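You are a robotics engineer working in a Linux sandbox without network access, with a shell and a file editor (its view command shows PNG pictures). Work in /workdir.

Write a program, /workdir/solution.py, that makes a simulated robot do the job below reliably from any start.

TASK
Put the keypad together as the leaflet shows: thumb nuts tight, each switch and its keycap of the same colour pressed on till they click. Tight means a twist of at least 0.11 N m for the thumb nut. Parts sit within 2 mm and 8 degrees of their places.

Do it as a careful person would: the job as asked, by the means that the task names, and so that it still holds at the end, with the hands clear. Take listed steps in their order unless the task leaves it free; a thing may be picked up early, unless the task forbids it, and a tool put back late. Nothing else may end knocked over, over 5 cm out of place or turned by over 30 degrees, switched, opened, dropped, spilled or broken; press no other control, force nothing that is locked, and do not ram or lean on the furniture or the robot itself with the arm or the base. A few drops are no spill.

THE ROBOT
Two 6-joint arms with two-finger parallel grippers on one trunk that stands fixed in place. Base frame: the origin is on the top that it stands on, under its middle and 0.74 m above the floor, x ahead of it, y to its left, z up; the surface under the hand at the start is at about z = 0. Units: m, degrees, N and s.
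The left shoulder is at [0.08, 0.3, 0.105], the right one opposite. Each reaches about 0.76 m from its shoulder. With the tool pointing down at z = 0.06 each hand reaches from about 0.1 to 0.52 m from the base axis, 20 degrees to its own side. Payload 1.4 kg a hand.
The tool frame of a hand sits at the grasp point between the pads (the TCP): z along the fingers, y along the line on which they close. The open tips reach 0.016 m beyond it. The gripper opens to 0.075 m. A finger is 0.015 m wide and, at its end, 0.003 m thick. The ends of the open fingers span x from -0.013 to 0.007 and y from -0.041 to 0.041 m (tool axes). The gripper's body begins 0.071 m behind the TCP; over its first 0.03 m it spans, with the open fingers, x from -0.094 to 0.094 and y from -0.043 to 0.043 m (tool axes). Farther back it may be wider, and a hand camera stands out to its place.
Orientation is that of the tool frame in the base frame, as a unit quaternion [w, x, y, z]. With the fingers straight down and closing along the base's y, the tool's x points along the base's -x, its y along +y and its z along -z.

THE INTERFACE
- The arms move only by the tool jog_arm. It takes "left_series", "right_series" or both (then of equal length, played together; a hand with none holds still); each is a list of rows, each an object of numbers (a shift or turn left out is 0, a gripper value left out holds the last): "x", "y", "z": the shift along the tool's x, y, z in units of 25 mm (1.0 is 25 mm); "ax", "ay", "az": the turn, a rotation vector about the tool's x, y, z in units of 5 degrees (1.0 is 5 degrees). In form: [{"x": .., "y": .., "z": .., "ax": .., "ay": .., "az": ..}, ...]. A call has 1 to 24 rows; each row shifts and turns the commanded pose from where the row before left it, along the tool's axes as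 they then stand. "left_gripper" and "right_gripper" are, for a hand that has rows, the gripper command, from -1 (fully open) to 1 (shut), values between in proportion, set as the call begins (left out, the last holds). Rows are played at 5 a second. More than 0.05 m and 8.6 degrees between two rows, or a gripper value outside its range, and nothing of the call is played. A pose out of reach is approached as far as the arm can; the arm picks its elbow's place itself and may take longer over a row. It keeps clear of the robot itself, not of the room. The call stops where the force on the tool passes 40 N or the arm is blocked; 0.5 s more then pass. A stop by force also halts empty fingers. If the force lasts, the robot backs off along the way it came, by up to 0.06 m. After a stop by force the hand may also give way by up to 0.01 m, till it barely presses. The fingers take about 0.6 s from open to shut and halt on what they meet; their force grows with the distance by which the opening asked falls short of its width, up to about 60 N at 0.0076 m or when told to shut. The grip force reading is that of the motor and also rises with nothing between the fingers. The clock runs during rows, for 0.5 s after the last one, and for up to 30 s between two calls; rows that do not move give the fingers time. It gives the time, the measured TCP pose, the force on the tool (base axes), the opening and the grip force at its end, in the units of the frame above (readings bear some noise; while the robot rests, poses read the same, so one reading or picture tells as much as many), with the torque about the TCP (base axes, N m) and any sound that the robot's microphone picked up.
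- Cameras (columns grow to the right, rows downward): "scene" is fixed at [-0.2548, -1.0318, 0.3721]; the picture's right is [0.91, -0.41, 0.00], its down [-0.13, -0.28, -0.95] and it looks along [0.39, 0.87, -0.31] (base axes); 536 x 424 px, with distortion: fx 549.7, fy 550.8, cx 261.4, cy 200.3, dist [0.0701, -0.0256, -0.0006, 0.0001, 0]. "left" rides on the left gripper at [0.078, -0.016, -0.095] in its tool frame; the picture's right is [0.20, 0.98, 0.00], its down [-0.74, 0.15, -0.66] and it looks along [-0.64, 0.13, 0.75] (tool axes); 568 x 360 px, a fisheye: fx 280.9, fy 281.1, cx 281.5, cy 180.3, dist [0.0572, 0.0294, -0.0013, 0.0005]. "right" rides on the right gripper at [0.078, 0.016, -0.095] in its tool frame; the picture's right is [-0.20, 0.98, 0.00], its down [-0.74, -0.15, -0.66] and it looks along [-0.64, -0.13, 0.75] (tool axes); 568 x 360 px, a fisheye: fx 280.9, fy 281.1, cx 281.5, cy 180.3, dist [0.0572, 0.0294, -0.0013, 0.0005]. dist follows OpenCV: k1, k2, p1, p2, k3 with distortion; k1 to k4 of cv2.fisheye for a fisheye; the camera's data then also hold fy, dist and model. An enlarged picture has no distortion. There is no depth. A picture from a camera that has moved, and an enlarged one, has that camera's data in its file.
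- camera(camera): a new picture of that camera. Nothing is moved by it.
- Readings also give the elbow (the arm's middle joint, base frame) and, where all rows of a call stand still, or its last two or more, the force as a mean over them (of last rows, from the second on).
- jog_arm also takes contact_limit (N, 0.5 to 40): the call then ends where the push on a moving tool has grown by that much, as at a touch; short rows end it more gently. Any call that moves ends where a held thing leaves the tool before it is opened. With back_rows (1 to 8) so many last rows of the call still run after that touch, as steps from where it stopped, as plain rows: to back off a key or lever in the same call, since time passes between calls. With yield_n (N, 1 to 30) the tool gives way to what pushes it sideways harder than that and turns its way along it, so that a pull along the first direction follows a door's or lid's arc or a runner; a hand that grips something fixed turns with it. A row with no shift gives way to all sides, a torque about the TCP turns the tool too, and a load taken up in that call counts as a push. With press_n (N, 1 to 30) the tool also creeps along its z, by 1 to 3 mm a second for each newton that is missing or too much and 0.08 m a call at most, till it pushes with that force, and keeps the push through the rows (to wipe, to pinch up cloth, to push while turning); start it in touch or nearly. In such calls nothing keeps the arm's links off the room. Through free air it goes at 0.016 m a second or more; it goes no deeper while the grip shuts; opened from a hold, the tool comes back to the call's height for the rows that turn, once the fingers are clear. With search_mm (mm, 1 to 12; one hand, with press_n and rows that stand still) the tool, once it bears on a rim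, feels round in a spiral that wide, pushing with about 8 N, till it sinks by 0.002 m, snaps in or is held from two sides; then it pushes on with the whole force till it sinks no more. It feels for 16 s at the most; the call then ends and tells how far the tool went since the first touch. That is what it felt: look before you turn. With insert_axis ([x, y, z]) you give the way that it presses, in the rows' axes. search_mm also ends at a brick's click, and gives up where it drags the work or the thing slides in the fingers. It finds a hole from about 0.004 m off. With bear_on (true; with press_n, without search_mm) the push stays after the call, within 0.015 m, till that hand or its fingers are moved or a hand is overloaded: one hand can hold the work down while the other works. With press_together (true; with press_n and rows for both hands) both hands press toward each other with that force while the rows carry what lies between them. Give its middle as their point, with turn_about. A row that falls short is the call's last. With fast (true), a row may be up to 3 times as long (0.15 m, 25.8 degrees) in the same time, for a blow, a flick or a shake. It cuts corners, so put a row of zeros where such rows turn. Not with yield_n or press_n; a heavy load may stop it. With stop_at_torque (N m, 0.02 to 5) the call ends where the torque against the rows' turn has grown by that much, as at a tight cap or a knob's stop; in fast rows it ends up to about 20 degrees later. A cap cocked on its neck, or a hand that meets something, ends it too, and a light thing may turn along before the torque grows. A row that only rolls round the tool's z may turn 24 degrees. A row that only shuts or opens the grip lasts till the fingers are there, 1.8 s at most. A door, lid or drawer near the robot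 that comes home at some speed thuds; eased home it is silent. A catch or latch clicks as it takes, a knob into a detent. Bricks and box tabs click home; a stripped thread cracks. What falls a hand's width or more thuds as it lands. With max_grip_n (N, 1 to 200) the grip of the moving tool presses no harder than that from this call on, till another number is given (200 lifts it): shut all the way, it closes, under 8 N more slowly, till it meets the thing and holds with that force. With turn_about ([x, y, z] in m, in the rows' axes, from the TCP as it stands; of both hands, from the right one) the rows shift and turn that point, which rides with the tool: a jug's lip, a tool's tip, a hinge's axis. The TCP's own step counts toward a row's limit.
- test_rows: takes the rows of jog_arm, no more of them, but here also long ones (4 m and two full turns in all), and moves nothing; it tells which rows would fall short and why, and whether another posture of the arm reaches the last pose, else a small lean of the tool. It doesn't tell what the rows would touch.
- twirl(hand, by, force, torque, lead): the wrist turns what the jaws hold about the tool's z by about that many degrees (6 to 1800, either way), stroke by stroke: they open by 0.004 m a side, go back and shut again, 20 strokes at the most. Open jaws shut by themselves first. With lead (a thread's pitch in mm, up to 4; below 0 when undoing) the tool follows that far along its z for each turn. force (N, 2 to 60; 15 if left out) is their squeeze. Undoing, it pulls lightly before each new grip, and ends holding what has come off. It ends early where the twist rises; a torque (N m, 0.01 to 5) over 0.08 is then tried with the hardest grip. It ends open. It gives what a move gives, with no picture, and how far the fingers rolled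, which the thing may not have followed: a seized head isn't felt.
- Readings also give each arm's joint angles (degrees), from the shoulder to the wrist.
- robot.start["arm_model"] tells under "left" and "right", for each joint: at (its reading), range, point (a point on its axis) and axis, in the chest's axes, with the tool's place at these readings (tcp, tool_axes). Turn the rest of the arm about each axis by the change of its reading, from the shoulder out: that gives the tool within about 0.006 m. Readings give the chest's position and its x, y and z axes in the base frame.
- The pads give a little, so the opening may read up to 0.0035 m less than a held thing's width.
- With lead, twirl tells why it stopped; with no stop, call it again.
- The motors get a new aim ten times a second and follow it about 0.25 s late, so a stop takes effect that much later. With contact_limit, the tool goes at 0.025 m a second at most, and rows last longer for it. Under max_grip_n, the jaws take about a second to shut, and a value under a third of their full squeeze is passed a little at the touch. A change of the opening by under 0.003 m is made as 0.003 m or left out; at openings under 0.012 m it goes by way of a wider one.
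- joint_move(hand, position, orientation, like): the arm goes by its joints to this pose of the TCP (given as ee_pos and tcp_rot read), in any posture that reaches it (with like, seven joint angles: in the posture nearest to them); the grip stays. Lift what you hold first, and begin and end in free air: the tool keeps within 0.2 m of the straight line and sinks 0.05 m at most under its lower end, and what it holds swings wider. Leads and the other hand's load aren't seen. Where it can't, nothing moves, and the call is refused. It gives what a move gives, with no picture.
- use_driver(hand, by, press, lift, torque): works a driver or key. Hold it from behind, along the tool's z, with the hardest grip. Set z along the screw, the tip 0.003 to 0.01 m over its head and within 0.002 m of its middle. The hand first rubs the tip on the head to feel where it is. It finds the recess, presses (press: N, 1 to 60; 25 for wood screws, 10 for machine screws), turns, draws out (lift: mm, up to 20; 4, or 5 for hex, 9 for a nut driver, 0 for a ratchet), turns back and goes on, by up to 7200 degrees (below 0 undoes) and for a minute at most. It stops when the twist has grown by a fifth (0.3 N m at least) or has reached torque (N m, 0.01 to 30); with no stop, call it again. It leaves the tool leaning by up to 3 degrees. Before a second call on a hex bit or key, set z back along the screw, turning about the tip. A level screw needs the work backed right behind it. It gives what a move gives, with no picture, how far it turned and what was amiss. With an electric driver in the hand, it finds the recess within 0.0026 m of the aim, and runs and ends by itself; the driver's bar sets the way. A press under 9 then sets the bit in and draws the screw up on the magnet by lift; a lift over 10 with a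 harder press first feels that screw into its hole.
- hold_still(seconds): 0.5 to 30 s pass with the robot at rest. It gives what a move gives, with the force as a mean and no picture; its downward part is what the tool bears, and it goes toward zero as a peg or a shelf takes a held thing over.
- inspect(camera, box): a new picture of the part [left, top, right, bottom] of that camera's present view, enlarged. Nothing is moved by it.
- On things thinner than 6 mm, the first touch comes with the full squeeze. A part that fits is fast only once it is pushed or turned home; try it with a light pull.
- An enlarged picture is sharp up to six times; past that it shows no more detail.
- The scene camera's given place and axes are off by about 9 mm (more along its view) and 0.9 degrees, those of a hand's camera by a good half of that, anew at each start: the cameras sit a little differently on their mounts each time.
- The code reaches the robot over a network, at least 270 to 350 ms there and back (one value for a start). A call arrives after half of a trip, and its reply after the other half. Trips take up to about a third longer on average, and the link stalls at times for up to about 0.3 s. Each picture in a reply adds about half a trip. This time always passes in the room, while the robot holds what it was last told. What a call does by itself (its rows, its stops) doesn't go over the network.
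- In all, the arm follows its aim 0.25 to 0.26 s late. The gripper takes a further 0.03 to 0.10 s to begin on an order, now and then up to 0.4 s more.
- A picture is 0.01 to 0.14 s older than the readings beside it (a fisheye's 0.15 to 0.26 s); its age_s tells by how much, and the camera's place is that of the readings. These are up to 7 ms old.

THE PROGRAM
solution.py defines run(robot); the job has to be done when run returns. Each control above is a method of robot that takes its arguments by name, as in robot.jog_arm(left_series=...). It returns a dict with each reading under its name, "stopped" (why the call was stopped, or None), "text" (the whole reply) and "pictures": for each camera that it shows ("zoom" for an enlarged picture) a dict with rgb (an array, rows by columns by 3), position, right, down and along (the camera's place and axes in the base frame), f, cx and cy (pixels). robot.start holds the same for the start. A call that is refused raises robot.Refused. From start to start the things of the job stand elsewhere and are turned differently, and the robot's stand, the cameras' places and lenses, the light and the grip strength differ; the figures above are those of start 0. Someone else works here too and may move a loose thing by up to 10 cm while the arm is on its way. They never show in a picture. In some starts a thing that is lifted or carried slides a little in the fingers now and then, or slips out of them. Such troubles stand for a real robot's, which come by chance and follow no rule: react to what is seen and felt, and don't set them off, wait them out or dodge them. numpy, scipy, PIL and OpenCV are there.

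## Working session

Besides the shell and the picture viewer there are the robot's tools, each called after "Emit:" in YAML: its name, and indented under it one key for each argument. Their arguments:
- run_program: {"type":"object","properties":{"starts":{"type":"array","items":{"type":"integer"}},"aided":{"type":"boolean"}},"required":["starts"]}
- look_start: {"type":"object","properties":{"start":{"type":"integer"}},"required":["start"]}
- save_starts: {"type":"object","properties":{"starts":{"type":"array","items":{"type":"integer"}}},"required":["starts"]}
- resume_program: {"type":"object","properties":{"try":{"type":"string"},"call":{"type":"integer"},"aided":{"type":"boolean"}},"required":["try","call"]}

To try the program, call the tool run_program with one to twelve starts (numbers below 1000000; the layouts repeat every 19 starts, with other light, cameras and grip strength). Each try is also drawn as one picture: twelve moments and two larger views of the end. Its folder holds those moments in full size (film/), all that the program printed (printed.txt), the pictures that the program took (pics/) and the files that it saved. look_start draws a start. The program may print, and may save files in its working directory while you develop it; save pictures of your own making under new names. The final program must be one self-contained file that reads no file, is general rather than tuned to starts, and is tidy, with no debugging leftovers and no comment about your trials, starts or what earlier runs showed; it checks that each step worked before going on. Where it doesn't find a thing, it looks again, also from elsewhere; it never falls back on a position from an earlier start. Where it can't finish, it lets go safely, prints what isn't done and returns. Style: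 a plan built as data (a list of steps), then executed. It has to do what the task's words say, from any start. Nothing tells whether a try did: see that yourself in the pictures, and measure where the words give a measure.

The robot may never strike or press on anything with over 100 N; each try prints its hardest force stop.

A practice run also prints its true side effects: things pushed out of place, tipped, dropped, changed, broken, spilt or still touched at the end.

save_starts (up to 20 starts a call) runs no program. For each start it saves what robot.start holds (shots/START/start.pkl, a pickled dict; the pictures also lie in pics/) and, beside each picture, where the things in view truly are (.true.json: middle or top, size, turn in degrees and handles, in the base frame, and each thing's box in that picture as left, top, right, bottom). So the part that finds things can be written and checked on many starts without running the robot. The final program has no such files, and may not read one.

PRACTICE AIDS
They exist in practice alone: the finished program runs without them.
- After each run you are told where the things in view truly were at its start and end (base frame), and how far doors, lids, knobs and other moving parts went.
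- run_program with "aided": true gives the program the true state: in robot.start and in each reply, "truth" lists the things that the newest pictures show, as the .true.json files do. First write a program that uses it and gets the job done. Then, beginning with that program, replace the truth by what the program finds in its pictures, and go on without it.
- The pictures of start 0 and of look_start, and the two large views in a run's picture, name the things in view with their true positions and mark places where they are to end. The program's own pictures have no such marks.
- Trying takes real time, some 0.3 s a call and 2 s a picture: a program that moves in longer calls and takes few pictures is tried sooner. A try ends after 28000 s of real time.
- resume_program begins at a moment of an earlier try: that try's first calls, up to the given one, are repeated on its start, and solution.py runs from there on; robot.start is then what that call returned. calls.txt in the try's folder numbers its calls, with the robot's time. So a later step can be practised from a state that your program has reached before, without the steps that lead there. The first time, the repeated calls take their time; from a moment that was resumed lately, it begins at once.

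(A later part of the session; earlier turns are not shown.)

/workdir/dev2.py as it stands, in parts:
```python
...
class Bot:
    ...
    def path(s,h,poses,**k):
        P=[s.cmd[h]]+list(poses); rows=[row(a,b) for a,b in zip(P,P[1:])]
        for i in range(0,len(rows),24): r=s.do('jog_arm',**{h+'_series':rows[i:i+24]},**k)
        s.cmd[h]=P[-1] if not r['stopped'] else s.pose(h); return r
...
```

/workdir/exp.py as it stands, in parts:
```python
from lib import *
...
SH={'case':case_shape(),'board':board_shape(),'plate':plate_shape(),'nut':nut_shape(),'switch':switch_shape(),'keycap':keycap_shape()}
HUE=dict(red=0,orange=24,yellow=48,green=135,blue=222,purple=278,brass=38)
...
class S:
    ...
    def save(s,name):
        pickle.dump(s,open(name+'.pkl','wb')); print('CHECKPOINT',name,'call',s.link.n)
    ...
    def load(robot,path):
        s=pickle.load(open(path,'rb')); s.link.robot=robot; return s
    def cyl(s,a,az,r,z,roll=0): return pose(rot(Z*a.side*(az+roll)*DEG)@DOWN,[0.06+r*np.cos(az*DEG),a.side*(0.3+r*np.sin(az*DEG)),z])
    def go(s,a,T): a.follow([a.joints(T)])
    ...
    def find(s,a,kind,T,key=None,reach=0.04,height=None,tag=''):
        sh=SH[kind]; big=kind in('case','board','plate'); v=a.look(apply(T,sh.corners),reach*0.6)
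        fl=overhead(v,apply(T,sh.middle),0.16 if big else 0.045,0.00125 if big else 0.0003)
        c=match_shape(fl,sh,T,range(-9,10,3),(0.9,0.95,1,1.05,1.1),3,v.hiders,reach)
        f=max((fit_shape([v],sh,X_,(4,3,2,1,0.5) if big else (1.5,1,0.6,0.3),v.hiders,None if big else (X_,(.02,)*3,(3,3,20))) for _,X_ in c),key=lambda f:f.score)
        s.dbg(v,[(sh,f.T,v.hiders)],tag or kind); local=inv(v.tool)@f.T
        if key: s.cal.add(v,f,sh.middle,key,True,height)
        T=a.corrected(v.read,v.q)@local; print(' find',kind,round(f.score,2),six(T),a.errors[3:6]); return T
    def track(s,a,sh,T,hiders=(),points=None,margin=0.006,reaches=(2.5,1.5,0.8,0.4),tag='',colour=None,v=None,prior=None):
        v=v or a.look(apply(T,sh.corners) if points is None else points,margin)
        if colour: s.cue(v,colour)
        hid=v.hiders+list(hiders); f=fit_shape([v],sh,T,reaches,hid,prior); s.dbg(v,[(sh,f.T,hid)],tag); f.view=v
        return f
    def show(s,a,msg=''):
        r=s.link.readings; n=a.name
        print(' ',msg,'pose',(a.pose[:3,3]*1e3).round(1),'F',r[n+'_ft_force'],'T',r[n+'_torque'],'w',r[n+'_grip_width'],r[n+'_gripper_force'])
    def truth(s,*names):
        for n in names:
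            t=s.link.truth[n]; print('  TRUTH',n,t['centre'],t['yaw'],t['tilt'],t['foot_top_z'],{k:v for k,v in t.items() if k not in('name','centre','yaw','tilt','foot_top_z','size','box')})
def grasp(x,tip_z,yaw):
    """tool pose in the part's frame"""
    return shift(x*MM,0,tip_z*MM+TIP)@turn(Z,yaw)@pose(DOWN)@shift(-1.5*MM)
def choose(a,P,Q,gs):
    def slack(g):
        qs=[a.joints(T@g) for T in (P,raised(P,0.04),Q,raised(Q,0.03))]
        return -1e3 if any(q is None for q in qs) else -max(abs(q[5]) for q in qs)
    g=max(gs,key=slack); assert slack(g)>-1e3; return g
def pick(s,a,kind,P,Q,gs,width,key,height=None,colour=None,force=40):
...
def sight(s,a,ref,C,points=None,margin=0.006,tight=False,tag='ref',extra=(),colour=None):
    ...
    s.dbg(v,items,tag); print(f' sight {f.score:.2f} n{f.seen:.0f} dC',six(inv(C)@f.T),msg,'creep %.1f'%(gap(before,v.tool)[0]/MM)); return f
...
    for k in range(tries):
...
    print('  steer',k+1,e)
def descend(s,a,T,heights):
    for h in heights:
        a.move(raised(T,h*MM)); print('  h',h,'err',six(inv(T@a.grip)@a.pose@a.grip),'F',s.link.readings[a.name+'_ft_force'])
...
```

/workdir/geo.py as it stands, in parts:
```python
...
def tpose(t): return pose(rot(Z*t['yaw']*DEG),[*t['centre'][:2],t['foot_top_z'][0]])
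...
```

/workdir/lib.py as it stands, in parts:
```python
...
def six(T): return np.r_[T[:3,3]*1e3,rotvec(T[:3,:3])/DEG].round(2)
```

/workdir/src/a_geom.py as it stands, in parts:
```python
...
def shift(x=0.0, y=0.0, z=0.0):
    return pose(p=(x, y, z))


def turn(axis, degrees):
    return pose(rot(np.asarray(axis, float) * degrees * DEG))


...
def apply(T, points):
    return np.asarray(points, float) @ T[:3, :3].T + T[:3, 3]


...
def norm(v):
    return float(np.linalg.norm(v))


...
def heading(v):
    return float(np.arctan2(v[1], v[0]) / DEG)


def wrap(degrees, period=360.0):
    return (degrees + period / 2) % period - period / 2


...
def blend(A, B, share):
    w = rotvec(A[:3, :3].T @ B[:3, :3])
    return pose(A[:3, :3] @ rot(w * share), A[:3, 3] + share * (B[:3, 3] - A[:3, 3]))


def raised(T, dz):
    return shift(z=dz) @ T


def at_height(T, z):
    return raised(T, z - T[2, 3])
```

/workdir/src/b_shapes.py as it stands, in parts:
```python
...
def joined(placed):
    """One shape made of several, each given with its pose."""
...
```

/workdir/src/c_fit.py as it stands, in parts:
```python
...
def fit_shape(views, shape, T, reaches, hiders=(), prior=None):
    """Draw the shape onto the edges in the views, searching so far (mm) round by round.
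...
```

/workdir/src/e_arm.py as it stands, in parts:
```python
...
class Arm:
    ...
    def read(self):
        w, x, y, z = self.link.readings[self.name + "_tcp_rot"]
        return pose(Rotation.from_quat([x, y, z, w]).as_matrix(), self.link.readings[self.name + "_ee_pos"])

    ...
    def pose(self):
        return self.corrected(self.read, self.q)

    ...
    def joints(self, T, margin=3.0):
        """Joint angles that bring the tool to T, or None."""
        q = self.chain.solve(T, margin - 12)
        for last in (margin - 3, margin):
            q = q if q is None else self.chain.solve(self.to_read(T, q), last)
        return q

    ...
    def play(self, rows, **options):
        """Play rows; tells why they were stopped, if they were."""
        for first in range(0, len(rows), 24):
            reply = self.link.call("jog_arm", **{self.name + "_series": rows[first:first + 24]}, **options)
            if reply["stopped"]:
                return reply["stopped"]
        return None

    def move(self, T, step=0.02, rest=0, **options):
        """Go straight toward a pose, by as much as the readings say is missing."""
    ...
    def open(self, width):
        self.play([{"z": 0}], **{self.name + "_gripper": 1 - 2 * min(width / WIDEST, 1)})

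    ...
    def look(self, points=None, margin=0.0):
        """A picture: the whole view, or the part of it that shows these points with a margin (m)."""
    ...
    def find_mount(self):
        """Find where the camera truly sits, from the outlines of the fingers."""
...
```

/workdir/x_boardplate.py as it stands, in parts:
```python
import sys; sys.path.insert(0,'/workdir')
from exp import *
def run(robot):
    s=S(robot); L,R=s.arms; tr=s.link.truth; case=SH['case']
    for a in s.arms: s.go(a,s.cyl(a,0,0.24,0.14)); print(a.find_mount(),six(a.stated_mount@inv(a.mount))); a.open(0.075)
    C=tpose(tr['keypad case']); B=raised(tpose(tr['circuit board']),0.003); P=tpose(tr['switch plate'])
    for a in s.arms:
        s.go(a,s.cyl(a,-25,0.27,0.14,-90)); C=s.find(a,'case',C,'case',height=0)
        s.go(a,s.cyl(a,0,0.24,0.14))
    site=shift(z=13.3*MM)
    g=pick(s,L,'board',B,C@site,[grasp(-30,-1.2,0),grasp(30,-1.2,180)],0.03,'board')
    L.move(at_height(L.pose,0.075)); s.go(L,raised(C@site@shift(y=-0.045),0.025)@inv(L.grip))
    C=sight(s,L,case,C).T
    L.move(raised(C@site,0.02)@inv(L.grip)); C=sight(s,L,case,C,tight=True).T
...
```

```bash
cd /workdir && python3 - <<'E'
s=open('exp.py').read()
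s=s.replace("import lib\n","import lib,builtins\ndef print(*a,**k):\n    with open('log.txt','a') as f: builtins.print(*a,**k,file=f)\n")
s=s.replace("""def steer(s,a,T,within=0.35,tries=8):
    for k in range(tries):
        a.move(T,rest=1); e=six(inv(T@a.grip)@a.pose@a.grip)
        if norm(e[:2])<within and abs(e[2])<1.2: break
""","""def steer(s,a,T,within=0.25,tries=10,ends=0.0):
    for k in range(tries):
        a.move(T if k==0 else blend(a.pose,T,0.8),rest=1); e=six(inv(T@a.grip)@a.pose@a.grip)
        if np.hypot(e[0],abs(e[1])+abs(e[5])*DEG*ends)<within and abs(e[2])<0.5: break
""")
s+='''def wiggle(a,radius,turns=3):
    t=np.linspace(0,1,23); z=radius*np.minimum(t*1.2,1)*np.exp(2j*np.pi*turns*t); z=np.r_[z,0]
    a.play([{'x':d.real/25,'y':d.imag/25} for d in np.diff(z)])
'''
open('exp.py','w').write(s)
E
cat > solution.py <<'E'
import sys; sys.path.insert(0,'/workdir')
from exp import *
from exp import print
def run(robot):
    s=S(robot); L,R=s.arms; tr=s.link.truth; case=SH['case']
    for a in s.arms: s.go(a,s.cyl(a,0,0.24,0.14)); print(a.find_mount(),six(a.stated_mount@inv(a.mount))); a.open(0.075)
    C=tpose(tr['keypad case']); B=raised(tpose(tr['circuit board']),0.003); P=tpose(tr['switch plate'])
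    for a in s.arms:
        s.go(a,s.cyl(a,-25,0.27,0.14,-90)); C=s.find(a,'case',C,'case',height=0)
        s.go(a,s.cyl(a,0,0.24,0.14))
    site=shift(z=13.3*MM)
    g=pick(s,L,'board',B,C@site,[grasp(-30,-1.2,0),grasp(30,-1.2,180)],0.03,'board')
    L.move(at_height(L.pose,0.075)); s.go(L,raised(C@site,0.015)@inv(L.grip)); L.move(raised(C@site,0.012)@inv(L.grip),rest=1)
    C=sight(s,L,case,C).T
    for attempt in range(3):
        for k in range(2):
            steer(s,L,raised(C@site,0.0027)@inv(L.grip),ends=60,within=0.3); f=sight(s,L,case,C,tight=True); C=f.T
            e=six(inv(C@site)@L.pose@L.grip); print('  rel',e)
            if norm(e[:2])<0.3: break
        descend(s,L,C@site@inv(L.grip),(0.5,-0.5))
        C=sight(s,L,case,C,tight=True).T; e=six(inv(C@site)@L.pose@L.grip); print('  DOWN',e)
        if e[2]<0.6: break
        wiggle(L,1.0); s.show(L)
        C=sight(s,L,case,C,tight=True).T; e=six(inv(C@site)@L.pose@L.grip); print('  WIGGLED',e)
        if e[2]<0.6: break
    L.open(0.04); L.part=None; L.move(raised(L.pose,0.03)); L.open(0.075)
    f=sight(s,L,case,C,extra=[(SH['board'],C@site)]); g=s.track(L,SH['board'],f.T@site,tag='after',v=f.view); print('BOARD in case',six(inv(f.T)@g.T),g.score); s.truth('circuit board','keypad case')
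    C=f.T; s.rel['board']=inv(f.T)@g.T
    s.go(L,s.cyl(L,0,0.24,0.14)); s.C=C; s.save('c3')
    site=shift(z=16.15*MM); ref=joined([(case,np.eye(4)),(SH['board'],s.rel['board'])])
    if abs(wrap(heading(P[:3,0])-heading(C[:3,0])))>90: P=P@turn(Z,180)
    g=pick(s,R,'plate',P,C@site,[grasp(-30,-1.5,0),grasp(30,-1.5,180)],0.034,'plate',height=0.014)
    R.move(at_height(R.pose,0.075)); s.go(R,raised(C@site@shift(y=-0.04),0.025)@inv(R.grip)); R.move(raised(C@site@shift(y=-0.04),0.02)@inv(R.grip),rest=1)
    C=sight(s,R,ref,C).T
    for k in range(2):
        steer(s,R,raised(C@site,0.016)@inv(R.grip),ends=86,within=0.4); C=sight(s,R,ref,C,tight=True).T
    descend(s,R,C@site@inv(R.grip),(14,12.5,11,9,6,3,0,-1.5))
    f=sight(s,R,ref,C,tight=True); C=f.T; print(six(inv(C)@f.view.tool@R.grip))
    R.open(0.044); R.part=None; R.move(raised(R.pose,0.03)); R.open(0.075)
    f=sight(s,R,ref,C,extra=[(SH['plate'],C@site)]); g=s.track(R,SH['plate'],f.T@site,tag='after',v=f.view); print('PLATE in case',six(inv(f.T)@g.T),g.score); s.truth('switch plate','keypad case')
    s.C=f.T; s.rel['plate']=inv(f.T)@g.T; s.go(R,s.cyl(R,0,0.24,0.14)); s.save('c5')
E
```

```text
(no output)
```

Emit:
run_program:
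  starts: [2,10,16]
  aided: true

```text
start 2: the program ran to its end; ended at 235 s after 175 calls; force stops 0; side effects: none; picture: runs/014_start2/film.png
truly, at the start (base frame, m): keypad case middle [0.3, 0.07, 0.015], turned -90.0 degrees; circuit board middle [0.397, 0.344, 0.013], turned -95.0 degrees; switch plate middle [0.347, -0.177, 0.016], turned -92.0 degrees; thumb nut middle [0.249, 0.201, 0.006], turned -30.0 degrees; thumb nut middle [0.364, -0.013, 0.006], turned -152.0 degrees; orange switch middle [0.449, 0.172, 0.008], turned -173.0 degrees; yellow switch middle [0.159, 0.279, 0.006], turned -13.0 degrees; green switch middle [0.39, 0.436, 0.014], turned -4.0 degrees; blue switch middle [0.29, 0.214, 0.008], turned -134.0 degrees; purple switch middle [0.107, 0.112, 0.008], turned -5.0 degrees; red keycap middle [0.432, -0.024, 0.006], turned 157.0 degrees; orange keycap middle [0.338, -0.312, 0.006], turned 57.0 degrees; yellow keycap middle [0.244, 0.037, 0.006], turned -173.0 degrees; green keycap middle [0.202, -0.254, 0.012], turned -58.0 degrees; blue keycap middle [0.132, -0.122, 0.01], turned 120.0 degrees; purple keycap middle [0.166, -0.017, 0.006], turned 84.0 degrees
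truly, at the end (base frame, m): keypad case middle [0.3, 0.07, 0.015], turned -90.0 degrees; circuit board middle [0.302, 0.07, 0.014], turned -90.0 degrees; switch plate middle [0.3, 0.07, 0.02], turned -90.0 degrees; thumb nut middle [0.249, 0.201, 0.006], turned -30.0 degrees; thumb nut middle [0.364, -0.013, 0.006], turned -152.0 degrees; orange switch middle [0.449, 0.172, 0.008], turned -173.0 degrees; yellow switch middle [0.159, 0.279, 0.006], turned -13.0 degrees; green switch middle [0.39, 0.436, 0.014], turned -4.0 degrees; blue switch middle [0.29, 0.214, 0.008], turned -134.0 degrees; purple switch middle [0.107, 0.112, 0.008], turned -5.0 degrees; red keycap middle [0.432, -0.024, 0.006], turned 157.0 degrees; orange keycap middle [0.338, -0.312, 0.006], turned 57.0 degrees; yellow keycap middle [0.244, 0.037, 0.006], turned -173.0 degrees; green keycap middle [0.202, -0.254, 0.012], turned -58.0 degrees; blue keycap middle [0.132, -0.122, 0.01], turned 120.0 degrees; purple keycap middle [0.166, -0.017, 0.006], turned 84.0 degrees

start 10: the program crashed; ended at 79 s after 53 calls; force stops 0; side effects: none; picture: runs/014_start10/film.png
truly, at the start (base frame, m): keypad case middle [0.308, 0.071, 0.015], turned -87.0 degrees; circuit board middle [0.407, 0.321, 0.013], turned -94.0 degrees; switch plate middle [0.413, -0.165, 0.016], turned -94.0 degrees; thumb nut middle [0.244, 0.368, 0.012], turned 132.0 degrees; thumb nut middle [0.318, -0.318, 0.006], turned -11.0 degrees; red switch middle [0.412, 0.199, 0.006], turned 167.0 degrees; orange switch middle [0.114, 0.178, 0.008], turned -1.0 degrees; yellow switch middle [0.211, 0.139, 0.008], turned 28.0 degrees; green switch middle [0.274, 0.288, 0.014], turned 34.0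 degrees; blue switch middle [0.323, 0.211, 0.008], turned 111.0 degrees; purple switch middle [0.142, 0.365, 0.008], turned -19.0 degrees; red keycap middle [0.039, -0.155, 0.006], turned -94.0 degrees; orange keycap middle [0.262, -0.111, 0.012], turned 152.0 degrees; yellow keycap middle [0.166, -0.132, 0.006], turned 154.0 degrees; green keycap middle [0.256, -0.299, 0.006], turned 79.0 degrees; blue keycap middle [0.22, 0.058, 0.006], turned 3.0 degrees
truly, at the end (base frame, m): keypad case middle [0.308, 0.071, 0.015], turned -87.0 degrees; circuit board middle [0.31, 0.072, 0.014], turned -87.0 degrees; switch plate middle [0.413, -0.165, 0.016], turned -94.0 degrees; thumb nut middle [0.244, 0.368, 0.012], turned 132.0 degrees; thumb nut middle [0.318, -0.318, 0.006], turned -11.0 degrees; red switch middle [0.412, 0.199, 0.006], turned 167.0 degrees; orange switch middle [0.114, 0.178, 0.008], turned -1.0 degrees; yellow switch middle [0.211, 0.139, 0.008], turned 28.0 degrees; green switch middle [0.274, 0.288, 0.014], turned 34.0 degrees; blue switch middle [0.323, 0.211, 0.008], turned 111.0 degrees; purple switch middle [0.142, 0.365, 0.008], turned -19.0 degrees; red keycap middle [0.039, -0.155, 0.006], turned -94.0 degrees; orange keycap middle [0.262, -0.111, 0.012], turned 152.0 degrees; yellow keycap middle [0.166, -0.132, 0.006], turned 154.0 degrees; green keycap middle [0.256, -0.299, 0.006], turned 79.0 degrees; blue keycap middle [0.22, 0.058, 0.006], turned 3.0 degrees
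Traceback (most recent call last):
  File "solution.py", line 32, in run
    g=pick(s,R,'plate',P,C@site,[grasp(-30,-1.5,0),grasp(30,-1.5,180)],0.034,'plate',height=0.014)
  File "/workdir/exp.py", line 68, in pick
    sh=SH[kind]; g=choose(a,P,Q,gs); a.open(0.075)
                   ~~~~~~^^^^^^^^^^
  File "/workdir/exp.py", line 66, in choose
    g=max(gs,key=slack); assert slack(g)>-1e3; return g
                                ^^^^^^^^^^^^^
AssertionError

start 16: the program crashed; ended at 166 s after 124 calls; force stops 0; side effects: keys plate is still touched; picture: runs/014_start16/film.png
truly, at the start (base frame, m): keypad case middle [0.289, 0.072, 0.015], turned 117.0 degrees; circuit board middle [0.463, 0.312, 0.013], turned -91.0 degrees; switch plate middle [0.463, -0.148, 0.016], turned -88.0 degrees; thumb nut middle [0.397, 0.025, 0.006], turned 169.0 degrees; red switch middle [0.296, 0.257, 0.014], turned -169.0 degrees; orange switch middle [0.594, 0.313, 0.008], turned -34.0 degrees; yellow switch middle [0.498, 0.022, 0.008], turned 65.0 degrees; green switch middle [0.199, 0.283, 0.008], turned 70.0 degrees; blue switch middle [0.428, 0.198, 0.008], turned -65.0 degrees; purple switch middle [0.286, 0.398, 0.014], turned -124.0 degrees; red keycap middle [0.26, -0.093, 0.012], turned -41.0 degrees; orange keycap middle [0.151, 0.026, 0.006], turned -3.0 degrees; yellow keycap middle [0.379, -0.069, 0.012], turned -175.0 degrees; green keycap middle [0.402, 0.096, 0.006], turned -93.0 degrees; blue keycap middle [0.379, -0.182, 0.012], turned 83.0 degrees; purple keycap middle [0.452, 0.144, 0.006], turned 163.0 degrees
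truly, at the end (base frame, m): keypad case middle [0.289, 0.072, 0.015], turned 117.0 degrees; circuit board middle [0.26, 0.064, 0.01], turned 109.0 degrees; switch plate middle [0.463, -0.148, 0.06], turned -88.0 degrees; thumb nut middle [0.147, 0.445, 0.006], turned -24.0 degrees; thumb nut middle [0.397, 0.025, 0.006], turned 169.0 degrees; red switch middle [0.39, 0.273, 0.014], turned -170.0 degrees; orange switch middle [0.594, 0.313, 0.008], turned -34.0 degrees; yellow switch middle [0.498, 0.022, 0.008], turned 65.0 degrees; green switch middle [0.199, 0.283, 0.008], turned 70.0 degrees; blue switch middle [0.428, 0.198, 0.008], turned -65.0 degrees; purple switch middle [0.286, 0.398, 0.014], turned -124.0 degrees; red keycap middle [0.26, -0.093, 0.012], turned -41.0 degrees; orange keycap middle [0.151, 0.026, 0.006], turned -3.0 degrees; yellow keycap middle [0.379, -0.069, 0.012], turned -175.0 degrees; green keycap middle [0.402, 0.096, 0.006], turned -93.0 degrees; blue keycap middle [0.379, -0.182, 0.012], turned 83.0 degrees
Traceback (most recent call last):
  File "solution.py", line 33, in run
    R.move(at_height(R.pose,0.075)); s.go(R,raised(C@site@shift(y=-0.04),0.025)@inv(R.grip)); R.move(raised(C@site@shift(y=-0.04),0.02)@inv(R.grip),rest=1)
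                                     ~~~~^^^^^^^^^^^^^^^^^^^^^^^^^^^^^^^^^^^^^^^^^^^^^^^^^^^
  File "/workdir/exp.py", line 31, in go
    def go(s,a,T): a.follow([a.joints(T)])
                   ~~~~~~~~^^^^^^^^^^^^^^^
  File "/workdir/src/e_arm.py", line 142, in follow
    for count in itertools.count(int(np.abs(b - a).max() / 12) + 1):
                                            ~~^~~
TypeError: unsupported operand type(s) for -: 'NoneType' and 'float'
```

```bash
cd /workdir && for d in runs/014_start*; do echo == $d; grep -v -E "pose|^  err|find case|True" $d/log.txt | cut -c1-150; done
```

```text
== runs/014_start10
 find board 0.88 [404.05 322.38  13.39  -0.19   0.02 -93.31] [ 2.57  1.66 -0.32]
 pre 0.88 [404.52 322.14  13.4   -0.05  -0.23 -93.29]
 held 0.85 [-1.04  0.36  0.86  0.44  0.23  0.87]
 sight 0.69 n423 dC [-0.45  2.24  0.5   0.24 -0.7  -0.46] held 0.86 [-0.06 -0.06 -0.05 -0.01  0.02 -0.  ] creep 0.0
  steer 7 [-0.04 -0.21 -0.31 -0.17  0.2  -0.08]
 sight 0.67 n453 dC [ 0.1  -0.24  0.15  0.05  0.11 -0.25] held 0.85 [-0.01 -0.04  0.2  -0.01 -0.34 -0.03] creep 0.0
  rel [-0.22  0.04  2.44 -0.23 -0.25  0.13]
  h 0.5 err [ 0.62 -0.3   1.41  0.18 -0.17  0.05] F [-0.1, 0.4, 0.0]
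  h -0.5 err [ 0.24  0.13  1.3   0.18 -0.17  0.13] F [0.2, -1.3, 0.7]
 sight 0.67 n458 dC [ 0.28 -0.03 -0.04  0.04  0.03  0.05] held 0.85 [-0.02 -0.02  0.16 -0.03 -0.38 -0.04] creep 0.0
  DOWN [-0.06  0.15  1.5   0.11 -0.58  0.04]
 sight 0.79 n454 dC [-0.46  0.02  0.92 -0.05 -0.68  0.04] held 0.86 [ 0.01 -0.02  0.02 -0.04 -0.09 -0.04] creep 0.0
  WIGGLED [-0.2  -0.03  0.56  0.03 -0.07 -0.13]
 sight 0.82 n619 dC [ 0.17 -0.49  0.4  -0.01 -0.17 -0.01]  creep 0.0
BOARD in case [-0.23 -0.04 13.94 -0.67  0.16 -0.  ] 0.8794884865205758
  TRUTH circuit board [0.31, 0.072, 0.014] -87.0 0 [0.012, 0.017] {}
  TRUTH keypad case [0.308, 0.071, 0.015] -87.0 0 [0.0, 0.03] {}
CHECKPOINT c3 call 53
== runs/014_start16
 find board 0.9 [461.25 309.94  12.84  -0.16  -0.   -93.47] [ 0.34 -1.15  0.57]
 pre 0.87 [461.85 309.    12.7   -0.63   0.19 -93.75]
 held 0.87 [-0.02  0.1   1.05  0.58  0.1  -0.35]
 sight 0.27 n443 dC [-1.36 -0.07  0.64  0.05 -0.06 -0.7 ] held 0.86 [ 0.07  0.03  0.04 -0.03 -0.02  0.04] creep 0.0
  steer 10 [-0.13  0.15  0.99  0.02  0.17  0.02]
 sight 0.35 n465 dC [-0.25 -0.02  0.03  0.    0.04 -0.02] held 0.86 [0.03 0.05 0.04 0.   0.01 0.02] creep 0.0
  rel [0.14 0.22 3.7  0.02 0.14 0.06]
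  h 0.5 err [ 0.02  0.57  3.4  -0.02 -0.02 -0.04] F [-3.0, 3.9, 6.4]
  h -0.5 err [ 0.32 -0.39  3.26  0.08  0.05  0.22] F [0.7, -1.3, 10.5]
 sight 0.35 n462 dC [-0.01 -0.64 -0.22 -0.   -0.09  0.07] held 0.86 [ 0.03 -0.02  0.04 -0.01 -0.03  0.02] creep 0.0
  DOWN [0.38 0.22 3.52 0.08 0.11 0.17]
 sight 0.36 n462 dC [-0.18  0.07 -0.28 -0.   -0.08 -0.03] held 0.86 [ 0.01  0.03  0.01  0.   -0.01  0.  ] creep 0.0
  WIGGLED [ 0.73  0.2   3.92 -0.07  0.22  0.2 ]
  steer 10 [ 0.56  0.22  0.65  0.13 -0.33  0.05]
 sight 0.37 n466 dC [-0.23 -0.08 -0.16  0.01 -0.06  0.03] held 0.86 [ 0.01 -0.01  0.03 -0.01 -0.01  0.02] creep 0.0
  rel [ 0.82  0.31  3.54  0.11 -0.28  0.04]
  steer 10 [ 0.49  0.06  0.69 -0.22  0.05  0.19]
 sight 0.36 n458 dC [-0.18 -0.04 -0.03 -0.   -0.02 -0.06] held 0.86 [ 0.02 -0.    0.01 -0.   -0.02  0.01] creep 0.0
  rel [ 0.71  0.11  3.43 -0.22  0.05  0.27]
  h 0.5 err [ 0.32  0.22  3.28 -0.16 -0.05  0.27] F [-3.5, 1.5, 19.6]
  h -0.5 err [ 0.33  0.41  3.08 -0.17 -0.05 -0.14] F [-3.5, -0.2, 22.4]
 sight 0.37 n476 dC [-0.15 -0.04 -0.01  0.   -0.08 -0.13] held 0.86 [ 0.01 -0.02  0.01  0.   -0.02  0.01] creep 0.0
  DOWN [ 0.51  0.43  3.1  -0.17  0.   -0.01]
 sight 0.37 n478 dC [-0.16  0.09  0.02 -0.01 -0.05  0.06] held 0.86 [-0.   -0.    0.01  0.   -0.    0.01] creep 0.0
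  WIGGLED [ 0.73  0.42  3.19 -0.16  0.05 -0.05]
  steer 10 [ 0.41  0.2   0.23  0.06 -0.08  0.11]
 sight 0.37 n471 dC [-0.22 -0.02  0.05  0.   -0.    0.1 ] held 0.86 [ 0.01 -0.01  0.07 -0.    0.12  0.03] creep 0.0
  rel [0.65 0.22 2.94 0.05 0.04 0.03]
  steer 10 [ 0.58  0.02  0.16  0.02 -0.11  0.04]
 sight 0.36 n471 dC [-0.21 -0.16 -0.14  0.   -0.07  0.01] held 0.86 [ 0.    0.01  0.03 -0.    0.04  0.01] creep 0.0
  rel [ 0.83  0.21  3.03  0.01 -0.    0.04]
  h 0.5 err [ 0.64  0.26  2.94 -0.14  0.03  0.04] F [-5.3, 3.2, 25.5]
  h -0.5 err [ 1.21  0.34  2.03  0.13 -0.2  -0.12] F [-7.2, 1.8, 27.8]
 sight 0.37 n469 dC [ 0.26  0.18 -0.59 -0.   -0.22  0.09] held 0.87 [-0.01 -0.   -0.    0.    0.    0.01] creep 0.0
  DOWN [ 1.01  0.15  2.62  0.14  0.03 -0.19]
 sight 0.38 n470 dC [-0.24 -0.    0.22 -0.01  0.11  0.06] held 0.87 [ 0.01 -0.    0.02  0.    0.04  0.01] creep 0.0
  WIGGLED [ 1.09  0.11  2.93  0.15 -0.04 -0.24]
 sight 0.32 n648 dC [-0.15 -0.97  0.84 -0.15  0.04  0.52]  creep 0.0
BOARD in case [ 0.88  0.83 15.41  2.32 -0.7  -0.95] 0.23452796266158793
  TRUTH circuit board [0.259, 0.061, 0.009] 109.0 23 [-0.004, 0.023] {}
  TRUTH keypad case [0.289, 0.072, 0.015] 117.0 0 [0.0, 0.03] {}
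CHECKPOINT c3 call 107
 find plate 0.89 [ 466.14 -147.08   13.16    0.1    -1.04   92.99] [-2.81  1.57 -1.21]
 pre 0.85 [ 466.07 -148.1    13.97    0.28   -0.66   92.71]
 held 0.77 [ 0.93  0.07 -0.59  0.31  0.08  0.68]
== runs/014_start2
 find board 0.9 [395.09 344.16  14.36   0.11   0.14 -95.56] [-0.05  0.24 -0.73]
 pre 0.9 [395.42 342.62  14.47   0.14   0.07 -95.73]
 held 0.88 [-0.26  0.39  0.98  0.11  0.06  0.98]
 sight 0.72 n466 dC [-1.    2.13  1.26 -0.03 -0.15 -0.47] held 0.85 [-0.02 -0.06 -0.08 -0.01  0.02 -0.04] creep 0.0
  steer 10 [ 0.73  1.03  0.92  0.19  0.05 -0.04]
 sight 0.81 n503 dC [ 0.76 -0.31 -0.07 -0.01  0.03 -0.35] held 0.84 [ 0.02 -0.08 -0.11 -0.01  0.13 -0.13] creep 0.0
  rel [-0.02  1.26  3.59  0.18  0.16  0.17]
  steer 10 [-0.25 -0.45 -1.16  0.19 -0.17  0.49]
 sight 0.81 n496 dC [ 0.37 -0.23  0.06 -0.04 -0.14  0.09] held 0.86 [-0.   -0.05 -0.12 -0.    0.21 -0.09] creep 0.0
  rel [-0.57 -0.28  1.36  0.22  0.18  0.31]
  h 0.5 err [-1.1  -0.11  1.32 -0.02  0.26 -0.01] F [-0.3, -0.4, 1.6]
  h -0.5 err [-0.6  -0.46  1.11  0.14  0.26 -0.01] F [0.1, -1.1, 2.3]
 sight 0.81 n495 dC [ 0.04 -0.02 -0.31 -0.03  0.03 -0.01] held 0.86 [-0.    0.01 -0.02 -0.    0.06 -0.01] creep 0.0
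  DOWN [-0.65 -0.44  1.39  0.17  0.29 -0.01]
 sight 0.82 n497 dC [ 0.39 -0.45 -0.06 -0.04 -0.01 -0.13] held 0.86 [ 0.01 -0.04 -0.03 -0.01  0.05 -0.04] creep 0.0
  WIGGLED [-0.62 -0.35  1.32  0.04  0.36 -0.08]
  steer 7 [-0.06 -0.06 -0.42  0.04  0.03  0.08]
 sight 0.81 n501 dC [ 0.46  0.25  0.34 -0.02 -0.21  0.15] held 0.86 [-0.   -0.   -0.03 -0.    0.06 -0.04] creep 0.0
  rel [-0.46 -0.31  1.91  0.07  0.3  -0.1 ]
  steer 10 [ 0.19 -0.05  0.81 -0.01  0.06 -0.11]
 sight 0.69 n489 dC [-0.91  0.66 -0.6   0.02  0.2  -0.06] held 0.85 [ 0.03 -0.03 -0.03 -0.    0.02 -0.08] creep 0.0
  rel [ 1.1  -0.75  4.09 -0.03 -0.11 -0.12]
  h 0.5 err [ 1.4   0.07  3.07 -0.03 -0.27 -0.13] F [-0.3, -0.5, 1.7]
  h -0.5 err [ 1.92  0.21  2.75  0.29 -0.43  0.2 ] F [2.0, -3.0, 3.5]
 sight 0.80 n505 dC [-0.32  0.19  0.34  0.01  0.01  0.11] held 0.85 [ 0.01 -0.02  0.14 -0.01 -0.33 -0.05] creep 0.0
  DOWN [ 2.24 -0.01  2.56  0.27 -0.77  0.03]
 sight 0.81 n498 dC [-0.56  0.17 -0.29 -0.01  0.04  0.11] held 0.84 [ 0.01 -0.02 -0.05 -0.03  0.04 -0.05] creep 0.0
  WIGGLED [ 2.    0.15  2.46  0.49 -0.85  0.12]
  steer 10 [-1.68 -0.16 -1.13  0.16  0.58  0.05]
 sight 0.81 n498 dC [-0.73 -0.23  0.14  0.01  0.18 -0.05] held 0.86 [ 0.04 -0.01  0.02 -0.03 -0.01 -0.04] creep 0.0
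  rel [-0.94  0.06  1.44  0.12  0.39  0.07]
  steer 10 [ 0.   -0.34  1.07  0.04  0.32 -0.26]
 sight 0.61 n503 dC [ 0.39 -0.79  0.58  0.01 -0.34 -0.27] held 0.87 [-0.01 -0.04 -0.04 -0.02 -0.   -0.06] creep 0.0
  rel [-0.3   0.41  3.15  0.01  0.66 -0.04]
  h 0.5 err [-0.77  1.1   3.44  0.26 -0.06  0.11] F [0.3, -2.6, 2.4]
  h -0.5 err [-0.29  0.74  2.89  0.34  0.02  0.11] F [-0.1, -0.5, 3.1]
 sight 0.80 n504 dC [ 0.76  0.14 -0.32 -0.01  0.25  0.22] held 0.86 [-0.01 -0.03 -0.04 -0.03  0.04 -0.01] creep 0.0
  DOWN [-1.13  0.57  3.17  0.31 -0.19 -0.11]
 sight 0.79 n500 dC [ 0.17 -0.38  0.26  0.08  0.17 -0.16] held 0.86 [-0.02  0.02 -0.05 -0.02  0.07 -0.01] creep 0.0
  WIGGLED [-0.87  0.42  2.63  0.21 -0.29 -0.12]
 sight 0.84 n656 dC [-0.75  0.69 -0.19 -0.18 -0.35  0.25]  creep 0.0
BOARD in case [-0.58 -0.41 14.72  0.41  0.49  0.1 ] 0.8879376454946211
  TRUTH circuit board [0.302, 0.07, 0.014] -90.0 0 [0.012, 0.017] {}
  TRUTH keypad case [0.3, 0.07, 0.015] -90.0 0 [0.0, 0.03] {}
CHECKPOINT c3 call 118
 find plate 0.88 [ 347.65 -176.19   12.3    -0.06    0.35  -91.97] [ 3.08 -0.31 -1.09]
 pre 0.85 [ 348.15 -176.8    12.89   -0.14    0.39  -92.07]
 held 0.79 [ 0.15  0.18  0.47 -0.05 -0.02 -0.02]
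 sight 0.76 n562 dC [-0.16 -0.96 -0.64  0.27  0.66  1.01] held 0.80 [ 0.03 -0.01 -0.03  0.08 -0.    0.1 ] creep 0.0
  steer 10 [ 1.32  0.81 -0.24  0.05  0.01  0.05]
 sight 0.69 n117 dC [ 0.35  0.02  0.11 -0.01 -0.01  0.29] held 0.84 [-0.02 -0.01  0.02  0.06  0.02  0.01] creep 0.0
  steer 10 [-0.9  -0.06  0.77 -0.12  0.28 -0.08]
 sight 0.80 n153 dC [-0.66  0.51 -0.13  0.01 -0.05 -0.47] held 0.85 [ 0.01 -0.01  0.    0.06 -0.03 -0.  ] creep 0.0
  h 14 err [ 1.38  1.08 14.87  0.17  0.07 -0.08] F [-1.0, -0.5, 0.9]
  h 12.5 err [-0.25 -0.13 13.38  0.02 -0.1  -0.01] F [-2.0, -1.9, -0.9]
  h 11 err [-0.46  1.19 12.07  0.02  0.07 -0.25] F [3.0, 6.5, 1.2]
  h 9 err [-0.27 -0.83  5.68 -0.14 -0.1  -0.01] F [1.3, 2.9, -0.4]
  h 6 err [ 0.42 -0.11  5.57 -0.06 -0.18 -0.09] F [-0.3, -0.9, -0.9]
  h 3 err [-0.15 -0.4   4.17  0.02 -0.1  -0.01] F [2.2, 1.9, 0.0]
  h 0 err [0.14 0.56 0.7  0.   0.23 0.23] F [3.4, 5.0, 1.0]
  h -1.5 err [-0.21  0.    0.25 -0.07  0.14  0.23] F [1.6, 2.2, 0.5]
 sight 0.70 n208 dC [-0.48  0.17 -0.25 -0.05 -0.08 -0.02] held 0.83 [ 0.08  0.06 -0.07  0.09 -0.21 -0.06] creep 0.0
[ 0.37 -0.12 16.57  0.07  0.02  0.2 ]
 sight 0.78 n374 dC [ 0.58 -0.31  0.36  0.11 -0.03 -0.03]  creep 0.0
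PLATE in case [ 0.44 -0.05 16.2   1.16 -0.03  0.21] 0.8612563240452078
  TRUTH switch plate [0.3, 0.07, 0.02] -90.0 0 [0.018, 0.022] {}
  TRUTH keypad case [0.3, 0.07, 0.015] -90.0 0 [0.0, 0.03] {}
CHECKPOINT c5 call 175
```

```bash
cd /workdir && cp solution.py x_boardplate.py && cat > solution.py <<'E'
import sys; sys.path.insert(0,'/workdir')
from exp import *
from exp import print
def run(robot):
    s=S(robot); L,R=s.arms; tr=s.link.truth; case=SH['case']; a=L
    s.go(a,s.cyl(a,0,0.24,0.14)); a.find_mount(); a.open(0.075)
    C=tpose(tr['keypad case'])
    s.go(a,s.cyl(a,-25,0.27,0.14,-90)); C=s.find(a,'case',C,'case',height=0.0019)
    g=choose(a,C,C,[grasp(-30,36,0),grasp(30,36,180)]); T=C@g
    s.go(a,raised(T,0.02)); C=s.find(a,'case',C,'case',height=0.0019); T=C@g; a.move(T,rest=1)
    rng=np.random.default_rng(1); log=[]; cmd=np.zeros(3)
    for k in range(48):
        size=(0.3,0.3,1.2)[k%3]; d=rng.normal(size=3)*size-0.25*cmd; cmd+=d
        a.play([dict(zip('xyz',(d/25).tolist())),{'z':0}]); r1=a.read
        v=a.look(apply(C,case.corners),0.006); a.play([{'z':0}]); r2=a.read
        f=fit_shape([v],case,C,(2,1,0.5,0.4),v.hiders)
        log.append((cmd.copy(),r1,r2,a.q,inv(v.tool)@f.T,f.score,v.tool))
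    pickle.dump((log,a.chain),open('bl.pkl','wb'))
E
cat > t11.py <<'E'
from lib import *
for run in sys.argv[1:]:
    log,ch=pickle.load(open(run+'/bl.pkl','rb'))
    cmd=np.array([l[0] for l in log]); R0=log[0][1]
    r1=np.array([six(inv(R0)@l[1]) for l in log]); r2=np.array([six(inv(R0)@l[2]) for l in log])
    vis=np.array([six(log[0][4]@inv(l[4])) for l in log])
    print(run,'score',np.mean([l[5] for l in log]).round(2)); print('creep',(r2-r1).std(0),np.abs(r2-r1).max(0))
    print('vis-read std',(vis-r2).std(0),' read-cmd std',(r2[:,:3]-cmd).std(0))
    for k in range(1,16): print(np.diff(cmd,axis=0)[k-1],np.diff(r2,axis=0)[k-1][:3],np.diff(vis,axis=0)[k-1][:3],(vis-r2)[k])
E
```

```text
(no output)
```

Emit:
run_program:
  starts: [2]
  aided: true

```text
start 2: the program ran to its end; ended at 157 s after 154 calls; force stops 0; side effects: none; picture: runs/015_start2/film.png
truly, at the start (base frame, m): keypad case middle [0.3, 0.07, 0.015], turned -90.0 degrees; circuit board middle [0.397, 0.344, 0.013], turned -95.0 degrees; switch plate middle [0.347, -0.177, 0.016], turned -92.0 degrees; thumb nut middle [0.249, 0.201, 0.006], turned -30.0 degrees; thumb nut middle [0.364, -0.013, 0.006], turned -152.0 degrees; orange switch middle [0.449, 0.172, 0.008], turned -173.0 degrees; yellow switch middle [0.159, 0.279, 0.006], turned -13.0 degrees; green switch middle [0.39, 0.436, 0.014], turned -4.0 degrees; blue switch middle [0.29, 0.214, 0.008], turned -134.0 degrees; purple switch middle [0.107, 0.112, 0.008], turned -5.0 degrees; red keycap middle [0.432, -0.024, 0.006], turned 157.0 degrees; orange keycap middle [0.338, -0.312, 0.006], turned 57.0 degrees; yellow keycap middle [0.244, 0.037, 0.006], turned -173.0 degrees; green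 keycap middle [0.202, -0.254, 0.012], turned -58.0 degrees; blue keycap middle [0.132, -0.122, 0.01], turned 120.0 degrees; purple keycap middle [0.166, -0.017, 0.006], turned 84.0 degrees
truly, at the end (base frame, m): keypad case middle [0.3, 0.07, 0.015], turned -90.0 degrees; circuit board middle [0.397, 0.344, 0.013], turned -95.0 degrees; switch plate middle [0.347, -0.177, 0.016], turned -92.0 degrees; thumb nut middle [0.249, 0.201, 0.006], turned -30.0 degrees; thumb nut middle [0.364, -0.013, 0.006], turned -152.0 degrees; red switch middle [0.119, 0.365, 0.008], turned -171.0 degrees; orange switch middle [0.449, 0.172, 0.008], turned -173.0 degrees; green switch middle [0.39, 0.436, 0.014], turned -4.0 degrees; blue switch middle [0.29, 0.214, 0.008], turned -134.0 degrees; purple switch middle [0.107, 0.112, 0.008], turned -5.0 degrees; red keycap middle [0.432, -0.024, 0.006], turned 157.0 degrees; orange keycap middle [0.338, -0.312, 0.006], turned 57.0 degrees; yellow keycap middle [0.244, 0.037, 0.006], turned -173.0 degrees; green keycap middle [0.202, -0.254, 0.012], turned -58.0 degrees; blue keycap middle [0.132, -0.122, 0.01], turned 120.0 degrees; purple keycap middle [0.166, -0.017, 0.006], turned 84.0 degrees
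```

```bash
cd /workdir && python3 t11.py runs/015_start2
```

```text
runs/015_start2 score 0.83
creep [0.07 0.06 0.04 0.05 0.03 0.  ] [0.3  0.2  0.1  0.16 0.16 0.  ]
vis-read std [0.34 0.25 0.21 0.12 0.08 0.08]  read-cmd std [0.6  0.5  0.61]
[-0.42  0.21  0.11] [-1.1   0.61 -0.29] [-0.99  0.68 -0.24] [ 0.21  0.07  0.05 -0.1   0.02 -0.03]
[-0.57  0.58  0.39] [-0.38  0.61  0.3 ] [-0.48  0.45  0.37] [ 0.11 -0.09  0.12 -0.19  0.09  0.13]
[ 0.31 -0.25  0.02] [-0.1 -0.1  0. ] [-0.06  0.01  0.  ] [ 0.15  0.02  0.12 -0.19  0.07 -0.02]
[-0.08 -0.25 -0.3 ] [-0.21 -0.39  0.01] [-0.15 -0.3   0.1 ] [ 0.21  0.11  0.21 -0.2   0.08 -0.02]
[ 0.88 -0.09 -0.43] [ 0.2   0.09 -0.01] [ 0.02 -0.07  0.01] [ 0.03 -0.05  0.23 -0.18  0.09  0.14]
[-0.29 -0.19  0.03] [ 0.   -0.1   0.01] [ 0.   -0.04  0.03] [ 0.03  0.01  0.25 -0.15  0.09  0.15]
[-0.07  0.32  0.32] [ 0.61 -0.29  0.79] [ 0.4  -0.43  0.77] [-0.18 -0.13  0.23  0.03  0.07  0.16]
[-3.22 -2.41 -0.27] [-2.44 -2.67 -0.02] [-2.01 -2.38 -0.19] [0.25 0.16 0.06 0.04 0.17 0.09]
[0.71 0.52 0.07] [ 0.2   0.3  -0.01] [-0.06  0.   -0.08] [-0.01 -0.14 -0.01  0.03  0.19  0.09]
[ 1.3  -0.01 -0.12] [ 0.4   0.09 -0.11] [ 0.12 -0.16 -0.08] [-0.29 -0.39  0.02  0.15  0.16  0.1 ]
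[2.79 1.1  0.82] [2.23 0.49 1.36] [1.54 0.3  1.3 ] [-0.98 -0.58 -0.04  0.18  0.2   0.32]
[-0.52 -0.44 -0.13] [0. 0. 0.] [ 0.05 -0.06  0.14] [-0.93 -0.64  0.1   0.07  0.16  0.31]
[-0.2  -0.21 -0.36] [ 0.   -0.2  -0.09] [ 0.03 -0.05  0.1 ] [-0.9  -0.49  0.29 -0.01  0.11  0.31]
[-0.27 -0.92 -0.18] [-0.51 -0.5  -0.29] [ 0.13 -0.16 -0.33] [-0.26 -0.15  0.25 -0.11  0.07  0.1 ]
[-0.09  0.45 -0.17] [-0.2  0.3 -0.3] [-0.32  0.28 -0.2 ] [-0.38 -0.17  0.35  0.    0.    0.12]
```

```bash
cd /workdir && cat > solution.py <<'E'
import sys; sys.path.insert(0,'/workdir')
from exp import *
from exp import print
def run(robot):
    s=S.load(robot,'/workdir/runs/014_start10/c3.pkl'); case=SH['case']; C=s.C; log=[]
    for a in s.arms:
        for yaw,x,y,z in itertools.product((0,45,90,135,180,225,270,315),(0,),(0,),(50,85)):
            T=C@turn(Z,yaw)@shift(-0.015 if z<60 else 0.005,0,z*MM)@pose(DOWN)
            if a.joints(T) is None: continue
            s.go(a,T); a.move(T,rest=1); v=a.look(apply(C,case.corners),0.008); log.append((v.rgb,v.f,v.c,v.eye,v.hiders[0][1],C))
        s.go(a,s.cyl(a,0,0.24,0.14))
    pickle.dump(log,open('views.pkl','wb'))
E
```

```text
(no output)
```

Emit:
resume_program:
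  try: "runs/014_start10"
  call: 53
  aided: true

```text
start 10: the program ran to its end; ended at 138 s after 38 calls; force stops 0; side effects: none; picture: runs/016_start10/film.png
truly, at the start (base frame, m): keypad case middle [0.308, 0.071, 0.015], turned -87.0 degrees; circuit board middle [0.407, 0.321, 0.013], turned -94.0 degrees; switch plate middle [0.413, -0.165, 0.016], turned -94.0 degrees; thumb nut middle [0.244, 0.368, 0.012], turned 132.0 degrees; thumb nut middle [0.318, -0.318, 0.006], turned -11.0 degrees; red switch middle [0.412, 0.199, 0.006], turned 167.0 degrees; orange switch middle [0.114, 0.178, 0.008], turned -1.0 degrees; yellow switch middle [0.211, 0.139, 0.008], turned 28.0 degrees; green switch middle [0.274, 0.288, 0.014], turned 34.0 degrees; blue switch middle [0.323, 0.211, 0.008], turned 111.0 degrees; purple switch middle [0.142, 0.365, 0.008], turned -19.0 degrees; red keycap middle [0.039, -0.155, 0.006], turned -94.0 degrees; orange keycap middle [0.262, -0.111, 0.012], turned 152.0 degrees; yellow keycap middle [0.166, -0.132, 0.006], turned 154.0 degrees; green keycap middle [0.256, -0.299, 0.006], turned 79.0 degrees; blue keycap middle [0.22, 0.058, 0.006], turned 3.0 degrees
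truly, at the end (base frame, m): keypad case middle [0.308, 0.071, 0.015], turned -87.0 degrees; circuit board middle [0.31, 0.072, 0.014], turned -87.0 degrees; switch plate middle [0.413, -0.165, 0.016], turned -94.0 degrees; thumb nut middle [0.244, 0.368, 0.012], turned 132.0 degrees; thumb nut middle [0.318, -0.318, 0.006], turned -11.0 degrees; red switch middle [0.412, 0.199, 0.006], turned 167.0 degrees; orange switch middle [0.114, 0.178, 0.008], turned -1.0 degrees; yellow switch middle [0.211, 0.139, 0.008], turned 28.0 degrees; green switch middle [0.274, 0.288, 0.014], turned 34.0 degrees; blue switch middle [0.323, 0.211, 0.008], turned 111.0 degrees; purple switch middle [0.142, 0.365, 0.008], turned -19.0 degrees; red keycap middle [0.039, -0.155, 0.006], turned -94.0 degrees; orange keycap middle [0.262, -0.111, 0.012], turned 152.0 degrees; yellow keycap middle [0.166, -0.132, 0.006], turned 154.0 degrees; green keycap middle [0.256, -0.299, 0.006], turned 79.0 degrees; blue keycap middle [0.22, 0.058, 0.006], turned 3.0 degrees
```

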